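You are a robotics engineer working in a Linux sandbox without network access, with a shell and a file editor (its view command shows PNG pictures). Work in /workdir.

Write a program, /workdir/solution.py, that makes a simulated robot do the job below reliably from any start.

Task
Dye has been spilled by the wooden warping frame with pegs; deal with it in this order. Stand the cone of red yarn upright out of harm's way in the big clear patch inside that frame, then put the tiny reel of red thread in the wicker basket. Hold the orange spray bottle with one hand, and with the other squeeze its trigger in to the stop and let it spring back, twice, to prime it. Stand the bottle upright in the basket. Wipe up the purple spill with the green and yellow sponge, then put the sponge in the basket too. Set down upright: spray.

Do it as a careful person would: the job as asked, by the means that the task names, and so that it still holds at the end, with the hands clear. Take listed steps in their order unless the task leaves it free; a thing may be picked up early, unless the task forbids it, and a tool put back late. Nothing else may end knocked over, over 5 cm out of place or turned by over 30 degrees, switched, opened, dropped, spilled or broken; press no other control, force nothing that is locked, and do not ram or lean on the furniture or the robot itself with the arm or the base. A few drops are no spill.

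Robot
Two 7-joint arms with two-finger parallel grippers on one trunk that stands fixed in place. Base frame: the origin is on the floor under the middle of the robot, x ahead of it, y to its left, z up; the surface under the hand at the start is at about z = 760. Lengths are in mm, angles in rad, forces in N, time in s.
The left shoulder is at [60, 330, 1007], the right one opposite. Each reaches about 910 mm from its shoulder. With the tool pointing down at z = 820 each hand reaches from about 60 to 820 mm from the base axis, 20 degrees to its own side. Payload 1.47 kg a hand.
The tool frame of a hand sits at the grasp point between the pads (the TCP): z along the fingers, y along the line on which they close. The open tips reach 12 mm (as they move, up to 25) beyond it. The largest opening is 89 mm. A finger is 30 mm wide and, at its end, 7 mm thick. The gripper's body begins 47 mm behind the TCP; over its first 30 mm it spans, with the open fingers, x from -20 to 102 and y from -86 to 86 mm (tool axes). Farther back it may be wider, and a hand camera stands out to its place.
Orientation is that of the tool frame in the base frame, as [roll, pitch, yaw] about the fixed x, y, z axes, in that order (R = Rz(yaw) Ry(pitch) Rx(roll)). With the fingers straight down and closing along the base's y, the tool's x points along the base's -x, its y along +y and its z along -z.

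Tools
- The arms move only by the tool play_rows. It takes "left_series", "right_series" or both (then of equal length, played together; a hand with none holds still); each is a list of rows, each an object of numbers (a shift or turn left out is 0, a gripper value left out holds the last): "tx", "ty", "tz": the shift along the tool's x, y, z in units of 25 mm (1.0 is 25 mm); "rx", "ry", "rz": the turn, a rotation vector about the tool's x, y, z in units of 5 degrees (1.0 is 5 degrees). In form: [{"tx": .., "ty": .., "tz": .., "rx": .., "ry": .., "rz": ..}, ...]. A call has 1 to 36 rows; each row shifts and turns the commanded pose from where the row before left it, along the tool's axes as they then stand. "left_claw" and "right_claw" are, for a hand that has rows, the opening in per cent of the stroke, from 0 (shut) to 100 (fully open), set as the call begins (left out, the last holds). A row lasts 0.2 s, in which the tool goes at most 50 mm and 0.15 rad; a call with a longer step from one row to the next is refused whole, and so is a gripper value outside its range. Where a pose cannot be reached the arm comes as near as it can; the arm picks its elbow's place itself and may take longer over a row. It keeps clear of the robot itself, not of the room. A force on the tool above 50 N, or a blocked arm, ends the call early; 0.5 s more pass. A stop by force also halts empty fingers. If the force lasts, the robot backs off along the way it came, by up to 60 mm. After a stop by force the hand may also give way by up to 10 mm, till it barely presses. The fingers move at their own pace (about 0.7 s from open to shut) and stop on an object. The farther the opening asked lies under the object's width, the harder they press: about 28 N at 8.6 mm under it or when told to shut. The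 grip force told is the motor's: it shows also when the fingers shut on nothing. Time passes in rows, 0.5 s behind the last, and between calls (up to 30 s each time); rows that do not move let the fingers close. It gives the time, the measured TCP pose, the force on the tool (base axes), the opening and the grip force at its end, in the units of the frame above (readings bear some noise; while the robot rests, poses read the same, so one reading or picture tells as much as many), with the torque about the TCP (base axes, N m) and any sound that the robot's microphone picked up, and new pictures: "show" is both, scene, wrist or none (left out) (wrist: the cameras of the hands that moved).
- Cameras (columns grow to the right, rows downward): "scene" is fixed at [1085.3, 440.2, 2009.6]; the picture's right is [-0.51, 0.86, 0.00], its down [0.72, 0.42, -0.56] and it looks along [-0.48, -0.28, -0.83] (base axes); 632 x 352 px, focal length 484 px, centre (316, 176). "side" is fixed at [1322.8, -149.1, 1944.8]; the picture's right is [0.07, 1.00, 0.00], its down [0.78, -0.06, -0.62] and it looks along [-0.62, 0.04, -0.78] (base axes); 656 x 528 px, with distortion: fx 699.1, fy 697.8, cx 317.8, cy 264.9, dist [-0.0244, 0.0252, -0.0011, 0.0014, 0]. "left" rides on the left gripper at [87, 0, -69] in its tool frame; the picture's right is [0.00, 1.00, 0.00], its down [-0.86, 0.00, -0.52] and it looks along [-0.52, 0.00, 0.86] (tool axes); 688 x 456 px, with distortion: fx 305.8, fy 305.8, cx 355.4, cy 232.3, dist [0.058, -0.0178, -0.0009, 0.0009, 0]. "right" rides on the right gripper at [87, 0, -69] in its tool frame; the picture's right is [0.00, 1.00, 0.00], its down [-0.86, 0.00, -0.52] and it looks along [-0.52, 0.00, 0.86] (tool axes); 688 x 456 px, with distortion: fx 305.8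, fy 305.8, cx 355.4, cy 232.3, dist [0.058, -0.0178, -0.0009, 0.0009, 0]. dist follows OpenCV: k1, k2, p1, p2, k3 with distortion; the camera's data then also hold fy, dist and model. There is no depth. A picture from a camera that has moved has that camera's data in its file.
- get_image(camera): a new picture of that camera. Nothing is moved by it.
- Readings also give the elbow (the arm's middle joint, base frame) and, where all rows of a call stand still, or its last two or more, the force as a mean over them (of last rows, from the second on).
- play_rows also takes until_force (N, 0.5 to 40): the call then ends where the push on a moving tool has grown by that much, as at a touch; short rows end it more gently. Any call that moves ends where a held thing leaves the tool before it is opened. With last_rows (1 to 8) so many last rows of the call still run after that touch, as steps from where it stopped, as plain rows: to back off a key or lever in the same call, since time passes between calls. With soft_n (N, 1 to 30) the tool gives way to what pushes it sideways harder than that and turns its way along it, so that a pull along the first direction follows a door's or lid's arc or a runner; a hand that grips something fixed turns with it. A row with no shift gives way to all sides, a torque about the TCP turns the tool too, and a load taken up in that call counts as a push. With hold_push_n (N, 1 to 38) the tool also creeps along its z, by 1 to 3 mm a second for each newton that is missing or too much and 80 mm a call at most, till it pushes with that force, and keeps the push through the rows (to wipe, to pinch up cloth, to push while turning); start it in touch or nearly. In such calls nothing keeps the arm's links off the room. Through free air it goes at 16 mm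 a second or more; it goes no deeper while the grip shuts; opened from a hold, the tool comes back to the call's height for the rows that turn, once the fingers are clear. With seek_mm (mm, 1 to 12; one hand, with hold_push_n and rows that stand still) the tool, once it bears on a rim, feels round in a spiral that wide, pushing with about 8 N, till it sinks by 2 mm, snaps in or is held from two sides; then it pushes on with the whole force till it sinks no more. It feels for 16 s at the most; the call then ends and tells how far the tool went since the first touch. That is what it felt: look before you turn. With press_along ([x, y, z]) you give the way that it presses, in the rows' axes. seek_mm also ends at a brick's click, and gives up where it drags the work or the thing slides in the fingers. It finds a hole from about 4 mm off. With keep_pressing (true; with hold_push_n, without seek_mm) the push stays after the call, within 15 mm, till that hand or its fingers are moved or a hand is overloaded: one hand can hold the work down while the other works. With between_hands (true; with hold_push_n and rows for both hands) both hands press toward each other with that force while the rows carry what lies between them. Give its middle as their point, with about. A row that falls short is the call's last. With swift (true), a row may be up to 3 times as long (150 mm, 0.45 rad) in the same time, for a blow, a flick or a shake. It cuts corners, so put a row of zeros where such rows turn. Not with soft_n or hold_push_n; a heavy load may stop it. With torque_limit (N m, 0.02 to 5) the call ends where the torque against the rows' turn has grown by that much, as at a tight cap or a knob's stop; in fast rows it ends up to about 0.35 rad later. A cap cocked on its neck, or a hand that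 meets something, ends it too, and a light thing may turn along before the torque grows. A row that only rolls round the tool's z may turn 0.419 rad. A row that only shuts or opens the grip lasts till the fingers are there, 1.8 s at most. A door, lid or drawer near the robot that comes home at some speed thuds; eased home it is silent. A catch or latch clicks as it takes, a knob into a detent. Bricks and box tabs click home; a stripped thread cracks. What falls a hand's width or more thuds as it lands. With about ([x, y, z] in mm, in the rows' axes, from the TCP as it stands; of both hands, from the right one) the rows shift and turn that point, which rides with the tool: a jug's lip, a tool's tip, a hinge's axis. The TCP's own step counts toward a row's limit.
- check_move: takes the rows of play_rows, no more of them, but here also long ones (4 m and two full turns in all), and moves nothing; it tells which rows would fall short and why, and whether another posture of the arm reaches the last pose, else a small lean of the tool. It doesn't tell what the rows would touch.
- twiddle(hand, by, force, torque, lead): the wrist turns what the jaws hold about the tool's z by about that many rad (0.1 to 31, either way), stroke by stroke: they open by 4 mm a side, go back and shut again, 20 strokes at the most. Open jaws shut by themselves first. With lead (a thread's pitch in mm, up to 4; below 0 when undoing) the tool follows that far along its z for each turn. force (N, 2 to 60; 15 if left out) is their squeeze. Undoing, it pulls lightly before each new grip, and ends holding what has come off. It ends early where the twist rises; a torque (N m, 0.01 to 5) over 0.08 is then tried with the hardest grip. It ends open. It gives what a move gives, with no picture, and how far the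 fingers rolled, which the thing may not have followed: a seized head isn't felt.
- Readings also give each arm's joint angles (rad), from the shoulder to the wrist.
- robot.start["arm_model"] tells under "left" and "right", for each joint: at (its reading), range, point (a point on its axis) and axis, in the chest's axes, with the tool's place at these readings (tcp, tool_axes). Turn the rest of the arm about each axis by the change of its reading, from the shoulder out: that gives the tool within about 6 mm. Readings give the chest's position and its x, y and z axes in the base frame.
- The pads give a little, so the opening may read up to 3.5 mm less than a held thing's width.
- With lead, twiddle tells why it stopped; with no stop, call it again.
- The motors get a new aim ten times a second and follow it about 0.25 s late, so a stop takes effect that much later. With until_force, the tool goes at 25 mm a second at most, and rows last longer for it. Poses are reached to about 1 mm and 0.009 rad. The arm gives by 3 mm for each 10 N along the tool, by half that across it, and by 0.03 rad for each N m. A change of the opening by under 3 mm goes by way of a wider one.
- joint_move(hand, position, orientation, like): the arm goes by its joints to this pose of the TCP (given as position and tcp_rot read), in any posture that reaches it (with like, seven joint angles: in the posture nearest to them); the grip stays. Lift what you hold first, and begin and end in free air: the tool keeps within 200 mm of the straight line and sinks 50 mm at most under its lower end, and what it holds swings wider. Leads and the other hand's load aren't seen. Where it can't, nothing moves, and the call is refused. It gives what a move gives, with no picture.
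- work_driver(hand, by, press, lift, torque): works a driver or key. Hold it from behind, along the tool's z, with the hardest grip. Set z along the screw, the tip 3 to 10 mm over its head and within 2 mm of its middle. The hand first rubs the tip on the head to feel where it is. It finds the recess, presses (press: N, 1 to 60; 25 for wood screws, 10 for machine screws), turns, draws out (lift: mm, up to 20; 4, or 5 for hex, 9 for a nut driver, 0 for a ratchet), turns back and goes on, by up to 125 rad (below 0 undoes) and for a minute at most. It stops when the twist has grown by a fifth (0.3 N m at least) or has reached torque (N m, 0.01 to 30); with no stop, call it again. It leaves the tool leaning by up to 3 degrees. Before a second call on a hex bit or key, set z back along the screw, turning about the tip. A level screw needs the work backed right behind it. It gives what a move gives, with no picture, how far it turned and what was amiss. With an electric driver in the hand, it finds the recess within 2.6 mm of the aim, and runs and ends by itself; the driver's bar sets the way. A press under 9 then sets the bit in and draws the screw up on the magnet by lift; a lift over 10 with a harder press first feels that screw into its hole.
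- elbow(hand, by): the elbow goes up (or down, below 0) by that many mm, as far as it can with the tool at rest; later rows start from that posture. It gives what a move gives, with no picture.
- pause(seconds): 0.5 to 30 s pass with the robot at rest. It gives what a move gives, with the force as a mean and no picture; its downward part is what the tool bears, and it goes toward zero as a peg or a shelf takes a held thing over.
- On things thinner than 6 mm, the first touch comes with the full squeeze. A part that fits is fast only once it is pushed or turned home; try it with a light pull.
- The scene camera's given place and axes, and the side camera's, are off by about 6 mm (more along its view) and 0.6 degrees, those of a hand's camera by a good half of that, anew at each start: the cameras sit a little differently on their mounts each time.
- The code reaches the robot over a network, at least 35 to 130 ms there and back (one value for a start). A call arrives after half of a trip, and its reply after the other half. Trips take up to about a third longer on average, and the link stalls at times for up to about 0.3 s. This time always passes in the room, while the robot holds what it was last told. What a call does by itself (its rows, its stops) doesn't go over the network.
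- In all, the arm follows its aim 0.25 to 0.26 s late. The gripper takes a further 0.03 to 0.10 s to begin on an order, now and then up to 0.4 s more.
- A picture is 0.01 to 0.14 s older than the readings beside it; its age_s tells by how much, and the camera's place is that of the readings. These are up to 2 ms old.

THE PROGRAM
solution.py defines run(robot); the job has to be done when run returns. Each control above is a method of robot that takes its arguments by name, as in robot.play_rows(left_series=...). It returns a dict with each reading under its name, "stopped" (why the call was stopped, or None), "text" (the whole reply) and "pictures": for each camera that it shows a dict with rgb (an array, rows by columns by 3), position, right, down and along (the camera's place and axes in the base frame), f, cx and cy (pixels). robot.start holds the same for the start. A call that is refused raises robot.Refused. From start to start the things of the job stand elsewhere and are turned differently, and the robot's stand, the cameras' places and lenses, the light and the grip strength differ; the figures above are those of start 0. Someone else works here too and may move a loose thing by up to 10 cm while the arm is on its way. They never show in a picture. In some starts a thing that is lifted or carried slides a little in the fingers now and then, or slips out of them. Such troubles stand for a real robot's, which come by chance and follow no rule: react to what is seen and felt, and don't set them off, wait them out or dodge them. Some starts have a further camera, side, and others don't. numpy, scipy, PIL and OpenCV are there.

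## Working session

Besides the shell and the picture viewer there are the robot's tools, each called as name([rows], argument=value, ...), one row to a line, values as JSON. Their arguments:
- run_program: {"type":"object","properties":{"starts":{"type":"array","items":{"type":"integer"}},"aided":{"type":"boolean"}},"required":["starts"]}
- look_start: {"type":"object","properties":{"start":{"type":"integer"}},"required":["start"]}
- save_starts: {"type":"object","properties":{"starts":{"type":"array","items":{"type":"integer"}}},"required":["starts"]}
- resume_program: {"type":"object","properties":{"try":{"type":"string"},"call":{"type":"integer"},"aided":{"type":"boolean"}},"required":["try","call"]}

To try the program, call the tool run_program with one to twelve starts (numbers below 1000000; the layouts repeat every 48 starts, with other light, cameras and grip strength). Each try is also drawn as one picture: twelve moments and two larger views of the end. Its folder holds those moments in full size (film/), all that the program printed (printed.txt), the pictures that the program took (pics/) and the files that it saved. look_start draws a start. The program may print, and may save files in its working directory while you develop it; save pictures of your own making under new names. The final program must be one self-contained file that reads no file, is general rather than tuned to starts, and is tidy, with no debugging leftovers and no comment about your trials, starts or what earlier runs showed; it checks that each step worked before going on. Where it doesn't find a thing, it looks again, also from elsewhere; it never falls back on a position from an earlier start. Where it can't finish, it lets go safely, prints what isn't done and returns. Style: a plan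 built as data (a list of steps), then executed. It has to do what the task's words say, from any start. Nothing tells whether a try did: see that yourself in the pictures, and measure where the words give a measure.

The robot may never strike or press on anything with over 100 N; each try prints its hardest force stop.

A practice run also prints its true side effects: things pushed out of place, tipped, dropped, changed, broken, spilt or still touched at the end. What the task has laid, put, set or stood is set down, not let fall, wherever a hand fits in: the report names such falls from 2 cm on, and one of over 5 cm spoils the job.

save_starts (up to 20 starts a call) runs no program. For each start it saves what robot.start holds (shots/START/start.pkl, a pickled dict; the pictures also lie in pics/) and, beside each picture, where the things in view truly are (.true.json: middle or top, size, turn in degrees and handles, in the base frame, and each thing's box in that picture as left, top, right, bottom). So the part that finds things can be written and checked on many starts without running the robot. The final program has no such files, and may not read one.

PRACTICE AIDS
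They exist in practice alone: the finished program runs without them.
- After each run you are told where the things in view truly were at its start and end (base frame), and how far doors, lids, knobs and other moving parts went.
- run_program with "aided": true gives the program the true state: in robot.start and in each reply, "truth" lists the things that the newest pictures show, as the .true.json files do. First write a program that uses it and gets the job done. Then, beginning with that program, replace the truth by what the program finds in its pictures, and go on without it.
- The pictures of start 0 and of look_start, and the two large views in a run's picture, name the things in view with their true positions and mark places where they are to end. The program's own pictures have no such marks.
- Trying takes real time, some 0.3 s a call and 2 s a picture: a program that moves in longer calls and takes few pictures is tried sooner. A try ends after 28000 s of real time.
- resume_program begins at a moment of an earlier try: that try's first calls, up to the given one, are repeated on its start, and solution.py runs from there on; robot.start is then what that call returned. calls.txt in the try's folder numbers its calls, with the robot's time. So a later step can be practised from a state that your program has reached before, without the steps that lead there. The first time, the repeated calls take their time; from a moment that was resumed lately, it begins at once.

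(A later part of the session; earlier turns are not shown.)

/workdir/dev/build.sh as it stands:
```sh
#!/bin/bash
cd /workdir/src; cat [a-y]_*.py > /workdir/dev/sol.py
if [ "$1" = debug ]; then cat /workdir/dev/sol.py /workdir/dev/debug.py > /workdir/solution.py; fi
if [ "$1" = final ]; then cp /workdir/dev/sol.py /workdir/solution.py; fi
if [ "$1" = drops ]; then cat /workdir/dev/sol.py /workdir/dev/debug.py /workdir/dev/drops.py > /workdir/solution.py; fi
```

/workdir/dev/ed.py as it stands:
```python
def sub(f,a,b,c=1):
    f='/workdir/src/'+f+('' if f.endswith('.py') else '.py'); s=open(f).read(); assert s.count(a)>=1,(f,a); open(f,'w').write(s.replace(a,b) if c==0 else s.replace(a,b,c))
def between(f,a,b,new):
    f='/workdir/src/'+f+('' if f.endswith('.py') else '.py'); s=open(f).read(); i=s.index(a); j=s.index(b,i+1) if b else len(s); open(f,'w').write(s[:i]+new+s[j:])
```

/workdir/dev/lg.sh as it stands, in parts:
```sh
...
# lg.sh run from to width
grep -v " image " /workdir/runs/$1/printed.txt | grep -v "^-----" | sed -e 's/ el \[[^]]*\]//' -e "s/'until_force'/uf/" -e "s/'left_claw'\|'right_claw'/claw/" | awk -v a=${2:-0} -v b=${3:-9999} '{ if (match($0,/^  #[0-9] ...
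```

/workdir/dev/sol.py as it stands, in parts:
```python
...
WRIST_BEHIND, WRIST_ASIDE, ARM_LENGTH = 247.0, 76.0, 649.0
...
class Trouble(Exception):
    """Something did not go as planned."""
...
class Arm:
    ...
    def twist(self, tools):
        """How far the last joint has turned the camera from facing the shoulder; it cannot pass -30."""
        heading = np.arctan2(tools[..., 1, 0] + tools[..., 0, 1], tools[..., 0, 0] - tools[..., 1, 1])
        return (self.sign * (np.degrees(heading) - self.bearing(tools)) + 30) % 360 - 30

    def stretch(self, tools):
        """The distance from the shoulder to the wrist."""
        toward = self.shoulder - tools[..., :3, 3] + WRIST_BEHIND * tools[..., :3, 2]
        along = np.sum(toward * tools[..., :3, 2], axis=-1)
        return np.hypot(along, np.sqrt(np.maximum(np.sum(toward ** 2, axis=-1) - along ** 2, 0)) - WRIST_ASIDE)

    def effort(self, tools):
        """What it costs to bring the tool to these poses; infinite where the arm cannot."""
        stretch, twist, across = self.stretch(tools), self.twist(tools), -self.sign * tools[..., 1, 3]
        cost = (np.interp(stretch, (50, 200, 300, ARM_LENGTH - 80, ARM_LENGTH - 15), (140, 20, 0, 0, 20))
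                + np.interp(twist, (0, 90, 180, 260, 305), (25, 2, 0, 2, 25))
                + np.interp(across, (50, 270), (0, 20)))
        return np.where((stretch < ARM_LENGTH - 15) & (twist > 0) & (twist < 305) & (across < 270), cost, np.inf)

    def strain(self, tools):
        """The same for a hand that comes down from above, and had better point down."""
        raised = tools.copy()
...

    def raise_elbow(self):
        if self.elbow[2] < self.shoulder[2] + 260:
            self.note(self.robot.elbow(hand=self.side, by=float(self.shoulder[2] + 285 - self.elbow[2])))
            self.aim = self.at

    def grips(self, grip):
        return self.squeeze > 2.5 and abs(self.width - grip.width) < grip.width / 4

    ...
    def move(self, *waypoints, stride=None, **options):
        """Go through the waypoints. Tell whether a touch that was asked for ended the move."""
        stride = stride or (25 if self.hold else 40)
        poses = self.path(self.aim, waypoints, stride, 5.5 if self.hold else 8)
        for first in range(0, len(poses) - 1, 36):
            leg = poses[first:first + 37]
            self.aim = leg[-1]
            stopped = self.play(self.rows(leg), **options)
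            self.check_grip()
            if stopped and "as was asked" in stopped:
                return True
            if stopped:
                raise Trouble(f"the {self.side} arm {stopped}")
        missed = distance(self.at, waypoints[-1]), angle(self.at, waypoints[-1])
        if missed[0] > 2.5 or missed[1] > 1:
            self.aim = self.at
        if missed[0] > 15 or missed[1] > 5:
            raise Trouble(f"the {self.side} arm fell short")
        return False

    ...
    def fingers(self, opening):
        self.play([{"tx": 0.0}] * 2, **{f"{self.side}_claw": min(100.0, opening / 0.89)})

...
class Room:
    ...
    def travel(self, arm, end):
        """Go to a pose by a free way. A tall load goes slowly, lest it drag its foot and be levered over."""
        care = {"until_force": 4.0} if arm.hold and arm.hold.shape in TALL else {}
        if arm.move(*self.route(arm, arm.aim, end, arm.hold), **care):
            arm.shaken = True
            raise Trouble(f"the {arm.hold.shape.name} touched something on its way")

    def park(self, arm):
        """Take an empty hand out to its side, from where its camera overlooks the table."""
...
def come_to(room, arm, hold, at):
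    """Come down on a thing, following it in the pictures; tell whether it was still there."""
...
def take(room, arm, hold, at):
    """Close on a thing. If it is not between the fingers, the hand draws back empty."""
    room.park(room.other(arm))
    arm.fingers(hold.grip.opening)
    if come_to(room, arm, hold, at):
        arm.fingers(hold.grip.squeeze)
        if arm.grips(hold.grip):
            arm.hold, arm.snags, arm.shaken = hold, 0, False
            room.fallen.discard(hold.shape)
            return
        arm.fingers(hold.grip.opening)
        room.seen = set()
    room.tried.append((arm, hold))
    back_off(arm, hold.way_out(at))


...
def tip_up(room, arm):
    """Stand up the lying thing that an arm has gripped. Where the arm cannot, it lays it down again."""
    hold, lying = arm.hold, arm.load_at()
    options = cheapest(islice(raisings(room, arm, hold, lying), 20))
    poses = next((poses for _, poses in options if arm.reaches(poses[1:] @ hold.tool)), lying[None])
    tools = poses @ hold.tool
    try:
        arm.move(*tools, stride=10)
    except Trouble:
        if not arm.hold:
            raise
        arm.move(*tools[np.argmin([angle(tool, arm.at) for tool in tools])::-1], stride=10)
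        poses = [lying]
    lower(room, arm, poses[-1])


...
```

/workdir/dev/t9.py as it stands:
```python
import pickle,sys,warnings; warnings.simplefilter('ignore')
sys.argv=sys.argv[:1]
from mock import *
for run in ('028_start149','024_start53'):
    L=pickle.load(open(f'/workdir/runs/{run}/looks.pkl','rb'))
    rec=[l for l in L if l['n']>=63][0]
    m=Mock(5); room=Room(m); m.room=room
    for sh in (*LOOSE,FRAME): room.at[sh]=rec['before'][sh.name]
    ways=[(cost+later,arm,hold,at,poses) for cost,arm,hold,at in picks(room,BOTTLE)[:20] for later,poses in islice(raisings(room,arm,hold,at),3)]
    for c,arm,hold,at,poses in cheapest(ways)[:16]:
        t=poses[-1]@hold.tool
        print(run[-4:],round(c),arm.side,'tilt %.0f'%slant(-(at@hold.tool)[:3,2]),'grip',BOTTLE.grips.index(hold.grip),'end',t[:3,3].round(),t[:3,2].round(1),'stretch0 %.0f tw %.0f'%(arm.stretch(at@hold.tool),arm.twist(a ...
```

```bash
cd /workdir/dev; diff <(cat src_026/[a-y]_*.py) <(cat ../src/[a-y]_*.py); python3 t9.py
```

```text
738c738
<         cost = (np.interp(stretch, (200, 300, ARM_LENGTH - 80, ARM_LENGTH - 15), (20, 0, 0, 20))
---
>         cost = (np.interp(stretch, (50, 200, 300, ARM_LENGTH - 80, ARM_LENGTH - 15), (140, 20, 0, 0, 20))
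1316a1317
>         reaching_over = max(tool[:3, 2] @ unit(arm.shoulder - tool[:3, 3]), 0)
1318c1319,1320
<                 + max(330 - np.hypot(*wrist[:2]), 0) / 4 + max(room.at[FRAME][0, 3] - 280 - poses[-1, 0, 3], 0))
---
>                 + max(330 - np.hypot(*wrist[:2]), 0) / 4 + max(room.at[FRAME][0, 3] - 280 - poses[-1, 0, 3], 0)
>                 + 150 * reaching_over)
1465c1467
<                          (lift - 7) * (1 if lift < 20 else 4) + abs(tilt) * 1.5)
---
>                          (lift - 7) * (1 if lift < 20 else 4) + abs(tilt) * 1.5 + 2.5 * (spot[0] - spots[:, 0].min()))
t149 175 left tilt 15 grip 2 end [ 349. -106.  915.] [-0.6 -0.8 -0.2] stretch0 566 tw 129
t149 175 left tilt 15 grip 2 end [ 341. -103.  915.] [-0.1 -1.  -0.2] stretch0 566 tw 129
t149 177 left tilt 5 grip 2 end [ 349. -106.  912.] [-0.6 -0.8 -0. ] stretch0 537 tw 126
t149 179 left tilt 15 grip 2 end [349. -46. 915.] [-0.6 -0.8 -0.2] stretch0 566 tw 129
t149 185 left tilt 5 grip 2 end [ 341. -102.  912.] [-0.1 -1.  -0. ] stretch0 537 tw 126
t149 196 left tilt 5 grip 2 end [ 391. -103.  909.] [-0.1 -1.   0.2] stretch0 511 tw 122
t149 198 right tilt 15 grip 3 end [ 345. -134.  906.] [-0.4  0.9  0.3] stretch0 204 tw 160
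t149 200 left tilt 15 grip 2 end [ 391. -163.  906.] [-0.1 -0.9  0.3] stretch0 488 tw 118
t149 206 left tilt 15 grip 2 end [ 391. -103.  906.] [-0.1 -0.9  0.3] stretch0 488 tw 118
t149 206 right tilt 15 grip 3 end [345. -74. 906.] [-0.4  0.9  0.3] stretch0 204 tw 160
t149 209 left tilt 5 grip 2 end [ 349. -106.  909.] [-0.6 -0.8  0.2] stretch0 511 tw 122
t149 212 left tilt 5 grip 2 end [349. -46. 912.] [-0.6 -0.8 -0. ] stretch0 537 tw 126
t149 222 left tilt 5 grip 2 end [ 341. -103.  909.] [-0.1 -1.   0.2] stretch0 511 tw 122
t149 235 left tilt 15 grip 2 end [ 299. -107.  906.] [-0.6 -0.7  0.3] stretch0 488 tw 118
t149 238 left tilt 25 grip 2 end [ 424. -177.  904.] [ 0.9 -0.1  0.5] stretch0 469 tw 114
t149 242 left tilt 5 grip 3 end [ 391. -103.  909.] [-0.1 -1.   0.2] stretch0 511 tw 302
rt53 175 left tilt 15 grip 2 end [ 340. -106.  915.] [-0.2 -1.  -0.2] stretch0 564 tw 128
rt53 176 left tilt 15 grip 2 end [ 348. -109.  915.] [-0.6 -0.8 -0.2] stretch0 564 tw 128
rt53 181 left tilt 15 grip 2 end [348. -49. 915.] [-0.6 -0.8 -0.2] stretch0 564 tw 128
rt53 190 left tilt 5 grip 2 end [ 340. -105.  912.] [-0.2 -1.  -0. ] stretch0 536 tw 125
rt53 193 left tilt 5 grip 2 end [ 348. -109.  912.] [-0.6 -0.8 -0. ] stretch0 536 tw 125
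rt53 199 left tilt 5 grip 2 end [ 390. -106.  909.] [-0.2 -1.   0.2] stretch0 510 tw 121
rt53 200 right tilt 15 grip 3 end [ 343. -137.  906.] [-0.3  0.9  0.3] stretch0 200 tw 161
rt53 204 left tilt 5 grip 2 end [ 340. -106.  909.] [-0.2 -1.   0.2] stretch0 510 tw 121
rt53 205 left tilt 5 grip 2 end [ 340. -166.  909.] [-0.2 -1.   0.2] stretch0 510 tw 121
rt53 205 left tilt 15 grip 2 end [ 390. -166.  906.] [-0.1 -0.9  0.3] stretch0 488 tw 117
rt53 207 right tilt 15 grip 3 end [343. -77. 906.] [-0.3  0.9  0.3] stretch0 200 tw 161
rt53 212 left tilt 15 grip 2 end [ 390. -106.  906.] [-0.1 -0.9  0.3] stretch0 488 tw 117
rt53 214 right tilt 15 grip 3 end [ 343. -197.  906.] [-0.3  0.9  0.3] stretch0 200 tw 161
rt53 221 left tilt 5 grip 2 end [348. -49. 912.] [-0.6 -0.8 -0. ] stretch0 536 tw 125
rt53 239 left tilt 25 grip 2 end [ 423. -180.  904.] [ 0.9 -0.1  0.5] stretch0 470 tw 113
rt53 243 left tilt 15 grip 2 end [ 297. -110.  906.] [-0.6 -0.7  0.3] stretch0 488 tw 117
```

```bash
cd /workdir/dev; cp -r ../src src_029; cat > e1.py <<'EOF'
from ed import *
sub('f_arm','''        stretch, twist, across = self.stretch(tools), self.twist(tools), -self.sign * tools[..., 1, 3]
        cost = (np.interp(stretch, (50, 200, 300, ARM_LENGTH - 80, ARM_LENGTH - 15), (140, 20, 0, 0, 20))
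                + np.interp(twist, (0, 90, 180, 260, 305), (25, 2, 0, 2, 25))
                + np.interp(across, (50, 270), (0, 20)))
''','''        stretch, twist, across = self.stretch(tools), self.twist(tools), -self.sign * tools[..., 1, 3]
        wrist = tools[..., :2, 3] - WRIST_BEHIND * tools[..., :2, 2]
        to_other_shoulder = np.linalg.norm(wrist - self.shoulder[:2] * (1, -1), axis=-1)
        cost = (np.interp(stretch, (50, 200, 300, ARM_LENGTH - 80, ARM_LENGTH - 15), (140, 20, 0, 0, 20))
                + np.interp(twist, (0, 90, 180, 260, 305), (25, 2, 0, 2, 25))
                + np.interp(across, (50, 270), (0, 20))
                + np.interp(to_other_shoulder, (160, 190, 260), (200, 50, 0)))
''')
sub('f_arm','''    def raise_elbow(self):
        if self.elbow[2] < self.shoulder[2] + 260:
''','''    def raise_elbow(self, if_under=260):
        """Put the elbow up, out of the way of the things, if it has sunk to under some height over the shoulder."""
        if self.elbow[2] < self.shoulder[2] + if_under:
''')
sub('g_room','''            raise Trouble(f"the {arm.hold.shape.name} touched something on its way")
''','''            raise Trouble(f"the {arm.hold.shape.name} touched something on its way")
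        arm.raise_elbow(if_under=60)
''')
sub('h_carry','''    arm.fingers(hold.grip.opening)
    if come_to(room, arm, hold, at):
        arm.fingers(hold.grip.squeeze)
        if arm.grips(hold.grip):
            arm.hold, arm.snags, arm.shaken = hold, 0, False
            room.fallen.discard(hold.shape)
            return
        arm.fingers(hold.grip.opening)
        room.seen = set()
    room.tried.append((arm, hold))
''','''    arm.fingers(hold.grip.opening)
    room.tried.append((arm, hold))
    if come_to(room, arm, hold, at):
        arm.fingers(hold.grip.squeeze)
        if arm.grips(hold.grip):
            arm.hold, arm.snags, arm.shaken = hold, 0, False
            room.fallen.discard(hold.shape)
            room.tried.pop()
            return
        arm.fingers(hold.grip.opening)
        room.seen = set()
''')
sub('h_carry','''        arm.move(*tools, stride=10)
    except Trouble:
''','''        for leg in np.array_split(tools, min(len(tools), 4)):
            arm.raise_elbow(if_under=200)
            arm.move(*leg, stride=10)
    except Trouble:
''')
EOF
PYTHONPATH=. python3 e1.py; bash build.sh debug; python3 t9.py | head -12; grep -n "snags" ../src/*.py
```

```text
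t149 198 right tilt 15 grip 3 end [ 345. -134.  906.] [-0.4  0.9  0.3] stretch0 204 tw 160
t149 200 left tilt 15 grip 2 end [ 391. -163.  906.] [-0.1 -0.9  0.3] stretch0 488 tw 118
t149 206 left tilt 15 grip 2 end [ 391. -103.  906.] [-0.1 -0.9  0.3] stretch0 488 tw 118
t149 206 right tilt 15 grip 3 end [345. -74. 906.] [-0.4  0.9  0.3] stretch0 204 tw 160
t149 235 left tilt 15 grip 2 end [ 299. -107.  906.] [-0.6 -0.7  0.3] stretch0 488 tw 118
t149 238 left tilt 5 grip 2 end [ 391. -103.  909.] [-0.1 -1.   0.2] stretch0 511 tw 122
t149 245 left tilt 15 grip 3 end [ 391. -163.  906.] [-0.1 -0.9  0.3] stretch0 488 tw 298
t149 247 left tilt 35 grip 2 end [ 426. -178.  901.] [ 0.8 -0.1  0.6] stretch0 454 tw 110
t149 249 right tilt 5 grip 3 end [ 345. -135.  909.] [-0.4  0.9  0.2] stretch0 160 tw 156
t149 251 left tilt 15 grip 3 end [ 391. -103.  906.] [-0.1 -0.9  0.3] stretch0 488 tw 298
t149 251 left tilt 5 grip 2 end [ 349. -106.  909.] [-0.6 -0.8  0.2] stretch0 511 tw 122
t149 253 left tilt 25 grip 2 end [ 374. -117.  904.] [ 0.9 -0.1  0.5] stretch0 469 tw 114
../src/f_arm.py:53:        self.snags = 0        # how often its load could not be brought to a goal
../src/h_carry.py:116:            arm.hold, arm.snags, arm.shaken = hold, 0, False
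../src/h_carry.py:157:            arm.snags += 1
../src/h_carry.py:179:        arm.snags += 1
../src/h_carry.py:352:            if arm.snags < 2 and need(room, shape)(arm, arm.hold) < np.inf:
../src/i_steps.py:164:        holder.snags = 2
```

```bash
cd /workdir/dev; cat > e2.py <<'EOF'
from ed import *
sub('f_arm','''            if stopped:
                raise Trouble(f"the {self.side} arm {stopped}")
''','''            if stopped:
                self.snags += 1
                raise Trouble(f"the {self.side} arm {stopped}")
''')
sub('f_arm','''        if missed[0] > 15 or missed[1] > 5:
''','''        if missed[0] > 15 or missed[1] > 5:
            self.snags += 1
''')
EOF
PYTHONPATH=. python3 e2.py; bash build.sh debug; pkill -f fuzz.py; grep -h "STOP" ../runs/02[4-9]_*/printed.txt | sed -E 's/.*STOP stopped in row [0-9]+ .[a-z]+ hand.: //' | cut -c1-70 | sort | uniq -c | sort -rn
```

```text
    366 the force on the tool changed by as much as was asked; the commanded p
      8 the held thing left the tool; the commanded pose is now the measured o
      1 the arm was blocked; the commanded pose is now the measured one 
      1 the arm was blocked (upper arm on something outside); the commanded po
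      1 the arm was blocked (forearm on something outside); the commanded pose
```

run_program(starts=[341,389,437,485,197,245], aided=true)

```text
start 341: the program ran to its end; ended at 404 s after 211 calls; force stops 0; side effects: none; picture: runs/030_start341/film.png
truly, at the start (base frame, mm): small yarn cone middle [464.0, 99.0, 847.0], turned 164.0 degrees; space inside the warping board top [700.0, 120.0, 760.0], turned -90.0 degrees; thread spool middle [446.0, -178.0, 781.0], turned -61.0 degrees; wicker basket middle [350.0, 308.0, 805.0], turned 165.0 degrees; stain remover spray middle [259.0, -203.0, 782.0], turned -38.0 degrees; stain remover spray trigger middle [194.0, -238.0, 775.0], turned to -0.0 degrees (shut 0.0, open 20.0); basket top [350.0, 308.0, 768.0], turned 165.0 degrees; sponge middle [288.0, 58.0, 776.0]; taut yarn hank middle [576.0, 0.0, 813.0], turned -90.0 degrees; yarn cone middle [786.0, -121.0, 847.0], turned -90.0 degrees; yarn snippet middle [688.0, 105.0, 761.0]; yarn end middle [712.0, 132.0, 769.0]; yarn end middle [706.0, 107.0, 770.0]
truly, at the end (base frame, mm): small yarn cone middle [678.0, 106.0, 847.0], turned 178.0 degrees; space inside the warping board top [700.0, 120.0, 760.0], turned -90.0 degrees; thread spool middle [381.0, 257.0, 789.0], turned -61.0 degrees; wicker basket middle [350.0, 307.0, 805.0], turned 165.0 degrees; stain remover spray middle [316.0, 270.0, 880.0], turned 120.0 degrees; stain remover spray trigger middle [331.0, 244.0, 948.0], turned to -0.0 degrees (shut 0.0, open 20.0); basket top [350.0, 307.0, 768.0], turned 165.0 degrees; sponge middle [373.0, 321.0, 784.0]
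truly, parts that move: stain remover spray trigger turns from 0 (shut) to 20 (open) degrees: -0 at the start, -0 to 20 on the way, -0 at the end; yarn scale tare button slides from 0 (shut) to 2 (open) mm: -0 at the start, -0 to -0 on the way, -0 at the end
-----------------------------------------------------------------------------------------------------------------------------------------------------------------------------------------------------------------------------------------------------------------------------------------------------------------------------------------------------------------------------------------------------------------------------------------------------------------------------------------------------------------------------------------------------------------------------------------------------------------------------------------------------------------------------------------------------------------------------------------------------------------------------------------------------------------------------------------------------------------------------------------------------------------------------------------------------------------------------------------------------------------------------------------------------------------------------------------------------------------------------------------------------------------------------------------------------------------------------------------------------------------------------------------------------------------------------------------------------------------------------------------------------------------------------------------------------------------------------------------------------------------------------------------------------------------------------------------------------------------------------------------------------------------------------------------------------------------------------------------------------------------------------------------------------------------------------------------------------------------------------------------------------------------------------------------------------------------------------------------------------------------------------------------------------------------------------------------------------------------------------------------------------------------------------------------------------------------------------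------------------------------------------------------------------------------------------------------------------------------------------------------------------------------------------------------------------------------------------------------------------------------------------------------------------------------------------------
#211 The job is done.

start 389: the program ran to its end; ended at 369 s after 190 calls; force stops 0; side effects: none; picture: runs/030_start389/film.png
truly, at the start (base frame, mm): small yarn cone middle [464.0, 99.0, 847.0], turned 164.0 degrees; space inside the warping board top [700.0, 120.0, 760.0], turned -90.0 degrees; thread spool middle [446.0, -178.0, 781.0], turned -61.0 degrees; wicker basket middle [350.0, 308.0, 805.0], turned 165.0 degrees; stain remover spray middle [259.0, -203.0, 782.0], turned -38.0 degrees; stain remover spray trigger middle [194.0, -238.0, 775.0], turned to -0.0 degrees (shut 0.0, open 20.0); basket top [350.0, 308.0, 768.0], turned 165.0 degrees; sponge middle [288.0, 58.0, 776.0]; taut yarn hank middle [576.0, 0.0, 813.0], turned -90.0 degrees
truly, at the end (base frame, mm): small yarn cone middle [681.0, 92.0, 847.0], turned 178.0 degrees; space inside the warping board top [700.0, 120.0, 760.0], turned -90.0 degrees; thread spool middle [298.0, 315.0, 789.0], turned -132.0 degrees; wicker basket middle [342.0, 345.0, 805.0], turned 172.0 degrees; stain remover spray middle [304.0, 379.0, 880.0], turned 38.0 degrees; stain remover spray trigger middle [280.0, 360.0, 948.0], turned to -0.0 degrees (shut 0.0, open 20.0); basket top [342.0, 345.0, 768.0], turned 172.0 degrees; sponge middle [360.0, 322.0, 784.0]
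truly, parts that move: stain remover spray trigger turns from 0 (shut) to 20 (open) degrees: -0 at the start, -0 to 20 on the way, -0 at the end; yarn scale tare button slides from 0 (shut) to 2 (open) mm: -0 at the start, -0 to -0 on the way, -0 at the end
-----------------------------------------------------------------------------------------------------------------------------------------------------------------------------------------------------------------------------------------------------------------------------------------------------------------------------------------------------------------------------------------------------------------------------------------------------------------------------------------------------------------------------------------------------------------------------------------------------------------------------------------------------------------------------------------------------------------------------------------------------------------------------------------------------------------------------------------------------------------------------------------------------------------------------------------------------------------------------------------------------------------------------------------------------------------------------------------------------------------------------------------------------------------------------------------------------------------------------------------------------------------------------------------------------------------------------------------------------------------------------------------------------------------------------------------------------------------------------------------------------------------------------------------------------------------------------------------------------------------------------------------------------------------------------------------------------------------------------------------------------------------------------------------------------------------------------------------------------------------------------------------------------------------------------------------------------------------------------------------------------------------------------------------------------------------------------------------------------------------------------------------------------------------------------------------------------------------------------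------------------------------------------------------------------------------------------------------------------------------------------------------------------------------------------------------------------------------------------------------------------------------------------------------------------------------------------------
#190 The job is done.

start 437: the program ran to its end; ended at 379 s after 193 calls; force stops 0; side effects: none; picture: runs/030_start437/film.png
truly, at the start (base frame, mm): small yarn cone middle [464.0, 99.0, 847.0], turned 164.0 degrees; space inside the warping board top [700.0, 120.0, 760.0], turned -90.0 degrees; thread spool middle [446.0, -178.0, 781.0], turned -61.0 degrees; wicker basket middle [350.0, 308.0, 805.0], turned 165.0 degrees; stain remover spray middle [259.0, -203.0, 782.0], turned -38.0 degrees; stain remover spray trigger middle [194.0, -238.0, 775.0], turned to -0.0 degrees (shut 0.0, open 20.0); basket top [350.0, 308.0, 768.0], turned 165.0 degrees; sponge middle [288.0, 58.0, 776.0]; taut yarn hank middle [576.0, 0.0, 813.0], turned -90.0 degrees; yarn cone middle [786.0, -121.0, 847.0], turned -90.0 degrees
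truly, at the end (base frame, mm): small yarn cone middle [680.0, 109.0, 847.0], turned 178.0 degrees; space inside the warping board top [700.0, 120.0, 760.0], turned -90.0 degrees; thread spool middle [377.0, 258.0, 789.0], turned -61.0 degrees; wicker basket middle [350.0, 308.0, 805.0], turned 165.0 degrees; stain remover spray middle [300.0, 289.0, 880.0], turned -60.0 degrees; stain remover spray trigger middle [285.0, 316.0, 948.0], turned to -0.0 degrees (shut 0.0, open 20.0); basket top [350.0, 308.0, 768.0], turned 165.0 degrees; sponge middle [374.0, 317.0, 784.0]
truly, parts that move: stain remover spray trigger turns from 0 (shut) to 20 (open) degrees: -0 at the start, -0 to 20 on the way, -0 at the end; yarn scale tare button slides from 0 (shut) to 2 (open) mm: -0 at the start, -0 to -0 on the way, -0 at the end
----------------------------------------------------------------------------------------------------------------------------------------------------------------------------------------------------------------------------------------------------------------------------------------------------------------------------------------------------------------------------------------------------------------------------------------------------------------------------------------------------------------------------------------------------------------------------------------------------------------------------------------------------------------------------------------------------------------------------------------------------------------------------------------------------------------------------------------------------------------------------------------------------------------------------------------------------------------------------------------------------------------------------------------------------------------------------------------------------------------------------------------------------------------------------------------------------------------------------------------------------------------------------------------------------------------------------------------------------------------------------------------------------------------------------------------------------------------------------------------------------------------------------------------------------------------------------------------------------------------------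-------------------------------------------------------------------------------------------------------------------------------------------------------------------------------------------------------------------------------------------------------------------------------------------------------------------------------------------------------------------------------------------------------------------------------------------------------------------------------------------------------------------------------------------------------------------------------------------------------------------------------------------------------------------------------------------------------------------------------------------------------------------------------------------------------------------------------------------------------------------------------------------------------------------------------------------------------
#193 The job is done.

start 485: the program ran to its end; ended at 425 s after 212 calls; force stops 0; side effects: none; picture: runs/030_start485/film.png
truly, at the start (base frame, mm): small yarn cone middle [464.0, 99.0, 847.0], turned 164.0 degrees; space inside the warping board top [700.0, 120.0, 760.0], turned -90.0 degrees; thread spool middle [446.0, -178.0, 781.0], turned -61.0 degrees; wicker basket middle [350.0, 308.0, 805.0], turned 165.0 degrees; stain remover spray middle [259.0, -203.0, 782.0], turned -38.0 degrees; stain remover spray trigger middle [194.0, -238.0, 775.0], turned to -0.0 degrees (shut 0.0, open 20.0); basket top [350.0, 308.0, 768.0], turned 165.0 degrees; sponge middle [288.0, 58.0, 776.0]; taut yarn hank middle [576.0, 0.0, 813.0], turned -90.0 degrees
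truly, at the end (base frame, mm): small yarn cone middle [695.0, 114.0, 847.0], turned 179.0 degrees; space inside the warping board top [700.0, 120.0, 760.0], turned -90.0 degrees; thread spool middle [374.0, 261.0, 789.0], turned -62.0 degrees; wicker basket middle [348.0, 308.0, 805.0], turned 165.0 degrees; stain remover spray middle [298.0, 291.0, 880.0], turned -59.0 degrees; stain remover spray trigger middle [283.0, 317.0, 948.0], turned to -0.0 degrees (shut 0.0, open 20.0); basket top [348.0, 308.0, 768.0], turned 165.0 degrees; sponge middle [373.0, 321.0, 784.0]
truly, parts that move: stain remover spray trigger turns from 0 (shut) to 20 (open) degrees: -0 at the start, -0 to 20 on the way, -0 at the end; yarn scale tare button slides from 0 (shut) to 2 (open) mm: -0 at the start, -0 to -0 on the way, -0 at the end
----------------------------------------------------------------------------------------------------------------------------------------------------------------------------------------------------------------------------------------------------------------------------------------------------------------------------------------------------------------------------------------------------------------------------------------------------------------------------------------------------------------------------------------------------------------------------------------------------------------------------------------------------------------------------------------------------------------------------------------------------------------------------------------------------------------------------------------------------------------------------------------------------------------------------------------------------------------------------------------------------------------------------------------------------------------------------------------------------------------------------------------------------------------------------------------------------------------------------------------------------------------------------------------------------------------------------------------------------------------------------------------------------------------------------------------------------------------------------------------------------------------------------------------------------------------------------------------------------------------------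-------------------------------------------------------------------------------------------------------------------------------------------------------------------------------------------------------------------------------------------------------------------------------------------------------------------------------------------------------------------------------------------------------------------------------------------------------------------------------------------------------------------------------------------------------------------------------------------------------------------------------------------------------------------------------------------------------------------------------------------------------------------------------------------------------------------------------------------------------------------------------------------------------------------------------------------------------
#212 The job is done.

start 197: the program ran to its end; ended at 494 s after 252 calls; force stops 0; side effects: none; picture: runs/030_start197/film.png
truly, at the start (base frame, mm): small yarn cone middle [464.0, 99.0, 847.0], turned 164.0 degrees; space inside the warping board top [700.0, 120.0, 760.0], turned -90.0 degrees; thread spool middle [446.0, -178.0, 781.0], turned -61.0 degrees; wicker basket middle [350.0, 308.0, 805.0], turned 165.0 degrees; stain remover spray middle [259.0, -203.0, 782.0], turned -38.0 degrees; stain remover spray trigger middle [194.0, -238.0, 775.0], turned to -0.0 degrees (shut 0.0, open 20.0); basket top [350.0, 308.0, 768.0], turned 165.0 degrees; sponge middle [288.0, 58.0, 776.0]; taut yarn hank middle [576.0, 0.0, 813.0], turned -90.0 degrees
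truly, at the end (base frame, mm): small yarn cone middle [692.0, 113.0, 847.0], turned 178.0 degrees; space inside the warping board top [700.0, 120.0, 760.0], turned -90.0 degrees; thread spool middle [302.0, 282.0, 789.0], turned 147.0 degrees; wicker basket middle [350.0, 308.0, 805.0], turned 165.0 degrees; stain remover spray middle [315.0, 346.0, 880.0], turned 30.0 degrees; stain remover spray trigger middle [289.0, 331.0, 948.0], turned to -0.0 degrees (shut 0.0, open 20.0); basket top [350.0, 308.0, 768.0], turned 165.0 degrees; sponge middle [363.0, 284.0, 784.0]; yarn scale tare button middle [544.0, 755.0, 781.0], slid to -0.0 (shut 0.0, open 2.0)
truly, parts that move: stain remover spray trigger turns from 0 (shut) to 20 (open) degrees: -0 at the start, -0 to 20 on the way, -0 at the end; yarn scale tare button slides from 0 (shut) to 2 (open) mm: -0 at the start, -0 to -0 on the way, -0 at the end
-------------------------------------------------------------------------------------------------------------------------------------------------------------------------------------------------------------------------------------------------------------------------------------------------------------------------------------------------------------------------------------------------------------------------------------------------------------------------------------------------------------------------------------------------------------------------------------------------------------------------------------------------------------------------------------------------------------------------------------------------------------------------------------------------------------------------------------------------------------------------------------------------------------------------------------------------------------------------------------------------------------------------------------------------------------------------------------------------------------------------------------------------------------------------------------------------------------------------------------------------------------------------------------------------------------------------------------------------------------------------------------------------------------------------------------------------------------------------------------------------------------------------------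---------------------------------------------------------------------------------------------------------------------------------------------------------------------------------------------------------------------------------------------------------------------------------------------------------------------------------------------------------------------------------------------------------------------------------------------------------------------------------------------------------------------------------------------------------------------------------------------------------------------------------------------------------------------------------------------------------------------------------------------------------------------------------------------------------------------------------------------------------------------------------------------------------------------------------------------------------------------
#104 the spray bottle could not be taken | #113 cm | #114 cm | #115 cm | #252 The job is done.

start 245: the program ran to its end; ended at 375 s after 190 calls; force stops 0; side effects: none; picture: runs/030_start245/film.png
truly, at the start (base frame, mm): small yarn cone middle [464.0, 99.0, 847.0], turned 164.0 degrees; space inside the warping board top [700.0, 120.0, 760.0], turned -90.0 degrees; thread spool middle [446.0, -178.0, 781.0], turned -61.0 degrees; wicker basket middle [350.0, 308.0, 805.0], turned 165.0 degrees; stain remover spray middle [259.0, -203.0, 782.0], turned -38.0 degrees; stain remover spray trigger middle [194.0, -238.0, 775.0], turned to -0.0 degrees (shut 0.0, open 20.0); basket top [350.0, 308.0, 768.0], turned 165.0 degrees; sponge middle [288.0, 58.0, 776.0]; taut yarn hank middle [576.0, 0.0, 813.0],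 turned -90.0 degrees
truly, at the end (base frame, mm): small yarn cone middle [689.0, 89.0, 847.0], turned -178.0 degrees; space inside the warping board top [700.0, 120.0, 760.0], turned -90.0 degrees; thread spool middle [375.0, 259.0, 789.0], turned -62.0 degrees; wicker basket middle [350.0, 308.0, 805.0], turned 165.0 degrees; stain remover spray middle [310.0, 273.0, 880.0], turned 120.0 degrees; stain remover spray trigger middle [326.0, 247.0, 948.0], turned to -0.0 degrees (shut 0.0, open 20.0); basket top [350.0, 308.0, 768.0], turned 165.0 degrees; sponge middle [374.0, 317.0, 784.0]
truly, parts that move: stain remover spray trigger turns from 0 (shut) to 20 (open) degrees: -0 at the start, -0 to 20 on the way, -0 at the end; yarn scale tare button slides from 0 (shut) to 2 (open) mm: -0 at the start, -0 to -0 on the way, -0 at the end
------------------------------------------------------------------------------------------------------------------------------------------------------------------------------------------------------------------------------------------------------------------------------------------------------------------------------------------------------------------------------------------------------------------------------------------------------------------------------------------------------------------------------------------------------------------------------------------------------------------------------------------------------------------------------------------------------------------------------------------------------------------------------------------------------------------------------------------------------------------------------------------------------------------------------------------------------------------------------------------------------------------------------------------------------------------------------------------------------------------------------------------------------------------------------------------------------------------------------------------------------------------------------------------------------------------------------------------------------------------------------------------------------------------------------------------------------------------------------------------------------------------------------------------------------------------------------------------------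-----------------------------------------------------------------------------------------------------------------------------------------------------------------------------------------------------------------------------------------------------------------------------------------------------------------------------------------------------------------------------------------------------------------------------------------------------------------------------------------------------------------------------------------------------------------------------------------------------------------------------------------------------------------------------------------------------------------------------------------------------------------------------------------------------------------------------------------------------------------------------------------------------------------------------------------------------------------------------
#190 The job is done.
```

```bash
cd /workdir/dev; grep -v " image " ../runs/030_start197/printed.txt | awk '{ if (match($0,/^  #[0-9]+/)) n=substr($0,4,RLENGTH-3)+0; if (n>=60 && n<=130) print }' | sed -e "s/'until_force'/uf/" | cut -c1-200
```

```text
  #60 t=135 l 36r  at [352, 186, 927] tilt 20 w 27.0 g 28 F [0.1, 0.9, -1.2] el [63, 311, 1306] [move <travel <set_down]  
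  #61 t=138 l 11r  at [304, 282, 888] tilt 20 w 27.0 g 28 F [0.5, 0.0, -0.2] el [-13, 309, 1294] [move <travel <set_down]  
     look ('left',) 0.6s: bottle[254, -191, 782] sl95 e[-5, 12, 0] Tsl95; basket[347, 307, 804] e[-3, -1, 0] a-0; sponge[283, 51, 776] e[-5, -7, 0] a4; reel*[299, 279, 863] e[-4, -2, 2]  
  #64 t=140 l 4r  at [304, 281, 888] tilt 20 w 27.0 g 27 F [-0.2, 0.3, 0.0] el [-13, 309, 1294] [move <travel <set_down]  
  #65 t=143 l 13r {uf: 4.0} at [303, 282, 828] tilt 20 w 27.0 g 28 F [0.1, -0.4, -1.2] el [32, 314, 1301] [move <lower <set_down]  
  #66 t=145 l 18r {uf: 3.0} at [302, 282, 816] tilt 20 w 27.0 g 28 F [-0.5, 0.4, 0.7] el [42, 316, 1302] [move <lower <set_down] STOP stopped in row 8 (left hand): the force on the tool changed by as 
  #67 t=146 l 2r {'left_claw': 44.9} at [303, 282, 816] tilt 20 w 40.0 g 0 F [0.0, 0.2, -0.1] el [43, 314, 1304] [fingers <let_go <leave]  
  #68 t=150 l 15r  at [303, 283, 1030] tilt 20 w 40.0 g 0 F [0.5, 0.0, -0.2] el [-49, 302, 1282] [move <back_off <leave]  
     look ('left',) 0.5s: bottle[255, -200, 782] sl95 e[-4, 3, 0] Tsl95; basket[343, 304, 804] e[-7, -4, 0] a-0; sponge[283, 51, 776] e[-5, -7, 0] a4; reel[297, 279, 790] e[-5, -3, 0]  
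   done cpu 5s dye 6028 patch [686, 113, 760]
== prime the spray bottle
  #70 t=155 l 11r  at [350, 510, 1100] tilt 0 w 40.0 g 0 F [0.3, -0.7, -0.3] el [-8, 285, 1296] [move <travel <park]  
  #72 t=156 r 2r {'right_claw': 50.6} at [350, -510, 1101] tilt 0 w 44.9 g 0 F [-0.1, -0.3, -0.6] el [-14, -291, 1293] [fingers <take <stand_up]  
  #73 t=162 r 22r  at [230, -249, 1030] tilt 15 w 44.9 g 0 F [0.0, 0.9, -0.6] el [-112, -386, 1244] [move <travel <come_to]  
     look ('right',) 0.1s: bottle[262, -198, 782] sl95 e[3, 5, 0] Tsl95  
  #75 t=162 r 1r  at [236, -248, 1031] tilt 15 w 44.9 g 0 F [0.6, 0.2, 0.7] el [-108, -383, 1247] [move <come_to <take]  
  #76 t=170 r 36r {uf: 6.0} at [245, -236, 851] tilt 15 w 44.9 g 0 F [-0.5, -0.3, 0.6] el [-54, -360, 1279] [move <feel <come_to]  
  #77 t=171 r 2r {uf: 6.0} at [246, -235, 842] tilt 15 w 44.9 g 0 F [0.2, 0.5, -0.1] el [-44, -357, 1285] [move <feel <come_to]  
     look ('right',) 0.2s: bottle[262, -200, 782] sl95 e[3, 3, 0] Tsl95  
  #79 t=174 r 9r {uf: 6.0} at [247, -233, 797] tilt 15 w 44.9 g 0 F [-0.3, 0.5, 0.7] el [2, -338, 1300] [move <feel <come_to]  
     look ('right',) 1.0s: bottle[232, -234, 782] sl95 e[-27, -31, 0] Tsl95  
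  #81 t=179 r 16r  at [236, -250, 1031] tilt 15 w 44.9 g 0 F [0.1, 0.2, 0.4] el [-106, -382, 1249] [move <back_off <take]  
  #83 t=181 r 2r {'right_claw': 50.6} at [236, -250, 1031] tilt 15 w 44.9 g 0 F [0.2, 0.2, -0.5] el [-108, -384, 1248] [fingers <take <stand_up]  
  #84 t=184 r 8r  at [281, -183, 1029] tilt 45 w 44.9 g 0 F [0.0, 1.0, -0.2] el [88, -303, 1300] [move <travel <come_to]  
     look ('right',) 0.4s:   
  #86 t=185 r 1r  at [280, -183, 1030] tilt 45 w 44.9 g 0 F [-0.1, 0.5, 0.1] el [86, -306, 1298] [move <back_off <take]  
  #87 t=190 r 21r  at [349, -510, 1101] tilt 0 w 44.9 g 0 F [-0.2, 0.5, -0.1] el [-16, -296, 1292] [move <travel <park]  
     look ('scene', 'left', 'right') 0.4s: cone[687, 114, 847] e[-5, 1, 0]; bottle[232, -234, 782] sl95 e[-27, -31, 0] Tsl95; basket[343, 304, 804] e[-7, -4, 0] a-0; sponge[283, 51, 776] e[-5, -7, 0] 
  #92 t=193 r 2r {'right_claw': 50.6} at [350, -509, 1101] tilt 0 w 44.9 g 0 F [0.0, 0.0, -0.2] el [-16, -296, 1292] [fingers <take <stand_up]  
  #93 t=198 r 21r  at [280, -183, 1030] tilt 45 w 44.9 g 0 F [0.6, -0.3, -0.2] el [88, -303, 1300] [move <travel <come_to]  
     look ('right',) 0.4s:   
  #95 t=199 r 1r  at [281, -183, 1031] tilt 45 w 44.9 g 0 F [0.2, -0.4, -0.4] el [85, -306, 1303] [move <back_off <take]  
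  #96 t=204 r 21r  at [350, -510, 1100] tilt 0 w 44.9 g 0 F [0.3, 0.0, 0.9] el [-14, -292, 1294] [move <travel <park]  
     look ('scene', 'left', 'right') 0.4s: cone[687, 114, 847] e[-5, 1, 0]; bottle[232, -234, 782] sl95 e[-27, -31, 0] Tsl95; basket[343, 304, 804] e[-7, -4, 0] a-0; sponge[283, 51, 776] e[-5, -7, 0] 
  #101 t=207 r 2r {'right_claw': 50.6} at [350, -510, 1100] tilt 0 w 44.9 g 0 F [-0.4, 0.0, 1.2] el [-16, -294, 1296] [fingers <take <stand_up]  
  #102 t=212 r 21r  at [280, -182, 1030] tilt 45 w 44.9 g 0 F [0.1, 0.1, 0.3] el [82, -301, 1301] [move <travel <come_to]  
     look ('right',) 0.4s:   
  #104 t=213 r 1r  at [280, -183, 1031] tilt 45 w 44.9 g 0 F [0.3, -0.9, 0.1] el [85, -305, 1306] [move <back_off <take]  
prime the spray bottle: the spray bottle could not be taken
  #105 t=218 r 21r  at [349, -511, 1100] tilt 0 w 44.9 g 0 F [0.4, -0.1, 0.9] el [-18, -297, 1295] [move <travel <park]  
  #107 t=221 l 15r  at [384, 299, 1041] tilt 0 w 40.0 g 0 F [0.1, 0.5, 0.4] el [-42, 316, 1284] [move <travel <look_at]  
     look ('left',) 0.1s: basket[346, 308, 804] e[-4, 0, 0] a0; sponge[283, 51, 776] e[-5, -7, 0] a4; reel[297, 279, 790] e[-5, -3, 0]  
  #109 t=225 l 15r  at [350, 509, 1100] tilt 0 w 40.0 g 0 F [0.1, -0.5, -0.4] el [-9, 285, 1293] [move <travel <park]  
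     look ('scene', 'left', 'right') 0.4s: cone[687, 114, 847] e[-5, 1, 0]; bottle[232, -234, 782] sl95 e[-27, -31, 0] Tsl95; basket[346, 308, 804] e[-4, 0, 0] a0; sponge[283, 51, 776] e[-5, -7, 0] a4
  #113 check_move right hand would fall short: row 15, 16, 17 (row 15: joint 2, 4 at its end (1 is at the shoulder); short by 8.0 mm and 0.07 rad; another posture of the arm reaches the last pose)
  #114 check_move right hand would fall short: row 15, 16, 17, 18, 19, 20 (row 15: joint 2, 4 at its end (1 is at the shoulder); short by 13.0 mm and 0.105 rad; another posture of the arm reaches the 
  #115 check_move right hand would fall short: row 16, 17, 18 (row 16: joint 2, 4 at its end (1 is at the shoulder); short by 15.0 mm and 0.192 rad; another posture of the arm reaches the last pose)
  #117 t=228 r 2r {'right_claw': 50.6} at [349, -511, 1100] tilt 0 w 44.9 g 0 F [0.5, 0.1, 0.4] el [-18, -297, 1295] [fingers <take <stand_up]  
  #118 t=233 r 21r  at [279, -182, 1028] tilt 45 w 44.9 g 0 F [0.5, 0.5, 0.0] el [86, -304, 1301] [move <travel <come_to]  
     look ('right',) 0.4s:   
  #120 t=234 r 1r  at [279, -182, 1030] tilt 45 w 44.9 g 0 F [0.0, -0.1, -0.8] el [86, -304, 1301] [move <back_off <take]  
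  #121 t=239 r 21r  at [352, -510, 1101] tilt 0 w 44.9 g 0 F [0.3, 0.4, -0.3] el [-14, -296, 1295] [move <travel <park]  
     look ('scene', 'left', 'right') 1.9s: cone[687, 114, 847] e[-5, 1, 0]; basket[346, 308, 804] e[-4, 0, 0] a0; sponge[283, 51, 776] e[-5, -7, 0] a4; reel[297, 279, 790] e[-5, -3, 0]  
  #126 t=246 r 19r  at [205, -250, 1072] tilt 15 w 44.9 g 0 F [-0.6, 1.2, -1.1] el [-202, -420, 1113] [move <travel <look_at]  
     look ('right',) 0.4s: bottle[262, -200, 782] sl95 e[3, 3, 0] Tsl95; sponge[283, 51, 776] e[-5, -7, 0] a4  
  #128 t=252 r 19r  at [350, -511, 1100] tilt 0 w 44.9 g 0 F [0.6, 0.1, 0.1] el [-10, -290, 1291] [move <travel <park]  
  #130 t=253 l 2r {'left_claw': 50.6} at [351, 509, 1101] tilt 0 w 45.3 g 0 F [0.1, -1.2, 0.4] el [-9, 283, 1295] [fingers <take <stand_up]  
```

```bash
cd /workdir/dev; for r in 341 389 437 485 245; do echo "#### $r"; grep -v " image " ../runs/030_start$r/printed.txt | grep -E "tip_up|elbow \{" | cut -c1-150 | sed -e "s/'until_force'/uf/" -e 's/F \[[^]]*\]//' | sed -n '4,16p'; done
```

```text
#### 341
  #81 t=162 r 9r  at [301, -94, 910] tilt 86 w 32.8 g 28  el [228, -264, 1243] [move <tip_up <stand_up]  
  #82 t=164 r 9r  at [342, -136, 907] tilt 110 w 32.8 g 28  el [282, -299, 1200] [move <tip_up <stand_up]  
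  #83 t=165 r 12r {uf: 3.0} at [342, -136, 904] tilt 110 w 32.8 g 28  el [286, -298, 1198] [move <lower <tip_up] STOP st
#### 389
  #86 t=169 l 9r  at [360, -159, 909] tilt 86 w 32.8 g 28  el [155, 179, 1245] [move <tip_up <stand_up]  
  #87 t=172 l 9r  at [386, -101, 905] tilt 110 w 32.8 g 28  el [203, 136, 1187] [move <tip_up <stand_up]  
  #88 t=173 l 12r {uf: 3.0} at [386, -102, 904] tilt 110 w 32.8 g 28  el [200, 135, 1182] [move <lower <tip_up] STOP st
  #183 elbow {'hand': 'left', 'by': 55.40000000000009} -> [24, 242, 1289] 
#### 437
  #82 elbow {'hand': 'left', 'by': 112.90000000000009} -> [183, 206, 1250] 
  #83 t=167 l 6r  at [358, -204, 910] tilt 87 w 32.8 g 24  el [224, 228, 1238] [move <tip_up <stand_up]  
  #84 t=169 l 6r  at [384, -162, 906] tilt 110 w 32.8 g 24  el [280, 237, 1188] [move <tip_up <stand_up]  
  #85 t=170 l 12r {uf: 3.0} at [383, -162, 906] tilt 110 w 32.8 g 24  el [278, 238, 1188] [move <lower <tip_up] STOP sto
  #133 elbow {'hand': 'left', 'by': 74.20000000000005} -> [26, 242, 1290] 
#### 485
  #101 t=208 l 8r  at [394, -205, 910] tilt 86 w 32.6 g 28  el [314, 330, 1160] [move <tip_up <stand_up]  
  #102 elbow {'hand': 'left', 'by': 131.60000000000014} -> [223, 222, 1232] 
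  #103 t=211 l 7r  at [430, -162, 906] tilt 110 w 32.6 g 28  el [282, 234, 1178] [move <tip_up <stand_up]  
  #104 t=213 l 12r {uf: 3.0} at [430, -162, 906] tilt 110 w 32.6 g 28  el [282, 234, 1178] [move <lower <tip_up] STOP sto
  #152 elbow {'hand': 'left', 'by': 66.60000000000014} -> [23, 238, 1285] 
#### 245
  #81 t=166 r 9r  at [294, -100, 911] tilt 86 w 32.6 g 25  el [230, -311, 1250] [move <tip_up <stand_up]  
  #82 t=169 r 9r  at [335, -139, 913] tilt 111 w 32.6 g 25  el [274, -362, 1211] [move <tip_up <stand_up]  
  #83 t=170 r 15r {uf: 3.0} at [335, -140, 913] tilt 111 w 32.6 g 25  el [277, -360, 1213] [move <lower <tip_up] STOP stop
  #183 elbow {'hand': 'left', 'by': 25.09999999999991} -> [24, 244, 1290] 
```

```bash
cd /workdir/dev; ls ../runs/030_start197/pics | sed -n 1,60p | tr '\n' ' '; grep -n "image" ../runs/030_start197/printed.txt | sed -n 1,30p | cut -c1-40 | tr '\n' ';'; sed -n '/^def view_range/,/^def /p;/^def quality/,/^def /p' ../src/*.py; cat q30.py | head -40
```

```text
000_left.json 000_left.png 000_right.json 000_right.png 000_scene.json 000_scene.png 000_side.json 000_side.png 007_scene.json 007_scene.png 008_left.json 008_left.png 009_right.json 009_right.png 013_left.json 013_left.png 014_scene.json 014_scene.png 016_scene.json 016_scene.png 017_left.json 017_left.png 018_right.json 018_right.png 023_left.json 023_left.png 027_left.json 027_left.png 029_left.json 029_left.png 036_left.json 036_left.png 043_left.json 043_left.png 046_scene.json 046_scene.png 047_left.json 047_left.png 048_right.json 048_right.png 053_left.json 053_left.png 057_left.json 057_left.png 063_left.json 063_left.png 067_left.json 067_left.png 069_left.json 069_left.png 076_left.json 076_left.png 084_left.json 084_left.png 090_right.json 090_right.png 095_right.json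 095_right.png 097_right.json 097_right.png 7:  #5 image scene [view <look <_dlook <;8:  #6 image left [view <look <_dlook <s;9:  #7 image right [view <look <_dlook <;12:  #10 image left [view <look <_dlook ;14:  #11 image scene [view <align_scene ;18:  #13 image scene [view <look <_dlook;19:  #14 image left [view <look <_dlook ;20:  #15 image right [view <look <_dlook;24:  #19 image left [view <look <_dlook ;28:  #22 image left [view <look <_dlook ;31:  #24 image left [view <look <_dlook ;36:  #29 image left [view <look <_dlook ;42:  #35 image left [view <look <_dlook ;47:  #37 image scene [view <look <_dlook;48:  #38 image left [view <look <_dlook ;49:  #39 image right [view <look <_dlook;53:  #43 image left [view <look <_dlook ;57:  #46 image left [view <look <_dlook ;62:  #51 image left [view <look <_dlook ;66:  #54 image left [view <look <_dlook ;69:  #56 image left [view <look <_dlook ;75:  #62 image left [view <look <_dlook ;82:  #69 image left [view <look <_dlook ;89:  #74 image right [view <look <_dlook;94:  #78 image right [view <look <_dlook;97:  #80 image right [view <look <_dlook;102:  #85 image right [view <look <_dloo;106:  #88 image scene [view <look <_dloo;107:  #89 image left [view <look <_dlook;108:  #90 image right [view <look <_dloo;def view_range(shape, at, views):
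    """How far a thing at this pose is from the nearest camera that has it in sight."""
    return min((np.linalg.norm(view.origin - at[:3, 3]) for view in views if view.agreement(shape, at)[1] > 0.3),
               default=np.inf)


def quality(shape, at, views):
def quality(shape, at, views):
    """How well a thing at this pose agrees with the view that shows it best, from 0 to 1."""
    return max((right * min(1.0, shown / 0.5) for right, shown in (v.agreement(shape, at) for v in views)),
               default=0.0)


# --------------------------------------------------------------------------------- the robot's body

WRIST_BEHIND, WRIST_ASIDE, ARM_LENGTH = 247.0, 76.0, 649.0
CAMERA = np.array([87.0, 0.0, -69.0])
FAR = 30.0  # a gap that is wide enough for anything


def finger_reach(opening):
import pickle,glob,re,sys,numpy as np
from sol import *
for r in sorted(glob.glob('/workdir/runs/'+sys.argv[1])):
    try: L=pickle.load(open(r+'/looks.pkl','rb'))
    except Exception as e: continue
    lines=[l for l in open(r+'/printed.txt') if l.startswith('     look')]
    if len(lines)!=len(L): continue
    out=[]
    idx=[i for i,l in enumerate(lines) if 'sponge*' in l]
    if not idx: continue
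    for i in (idx[0],idx[-1]):
        m=re.search(r'sponge\*\[[^]]*\]( sl\d+)? e\[([^]]*)\]',lines[i])
        arm=[a for a in L[i]['arms'] if a[3]][0]
        e=np.array(eval(m.group(2)),float)
        out.append((np.round(arm[0][:3,:3].T@e).astype(int).tolist(),m.group(1), 'CH' if 'CHANGED' in lines[i] else ''))
    t=L[-1]['truth']; b=np.array(t['wicker basket']['centre']); s=np.array(t['sponge']['centre'])
    tb=L[i]['truth']; eb=L[i+1]['before']['wicker basket'][:3,3]-np.array(tb['wicker basket']['centre'])
    o=np.array(tb['stain remover spray']['centre']); eo=BOTTLE.centre(L[i+1]['before']['spray bottle'])-o
    d=unit((s-o)*(1,1,0)); x=arm[0][:3,0]
    print(r[-7:],'z',s[2],out,'cam out %.1f'%(x@d),'basket e out %.0f bottle e out %.0f'%(eb@d,eo@d),'grip',arm[3][1])
```

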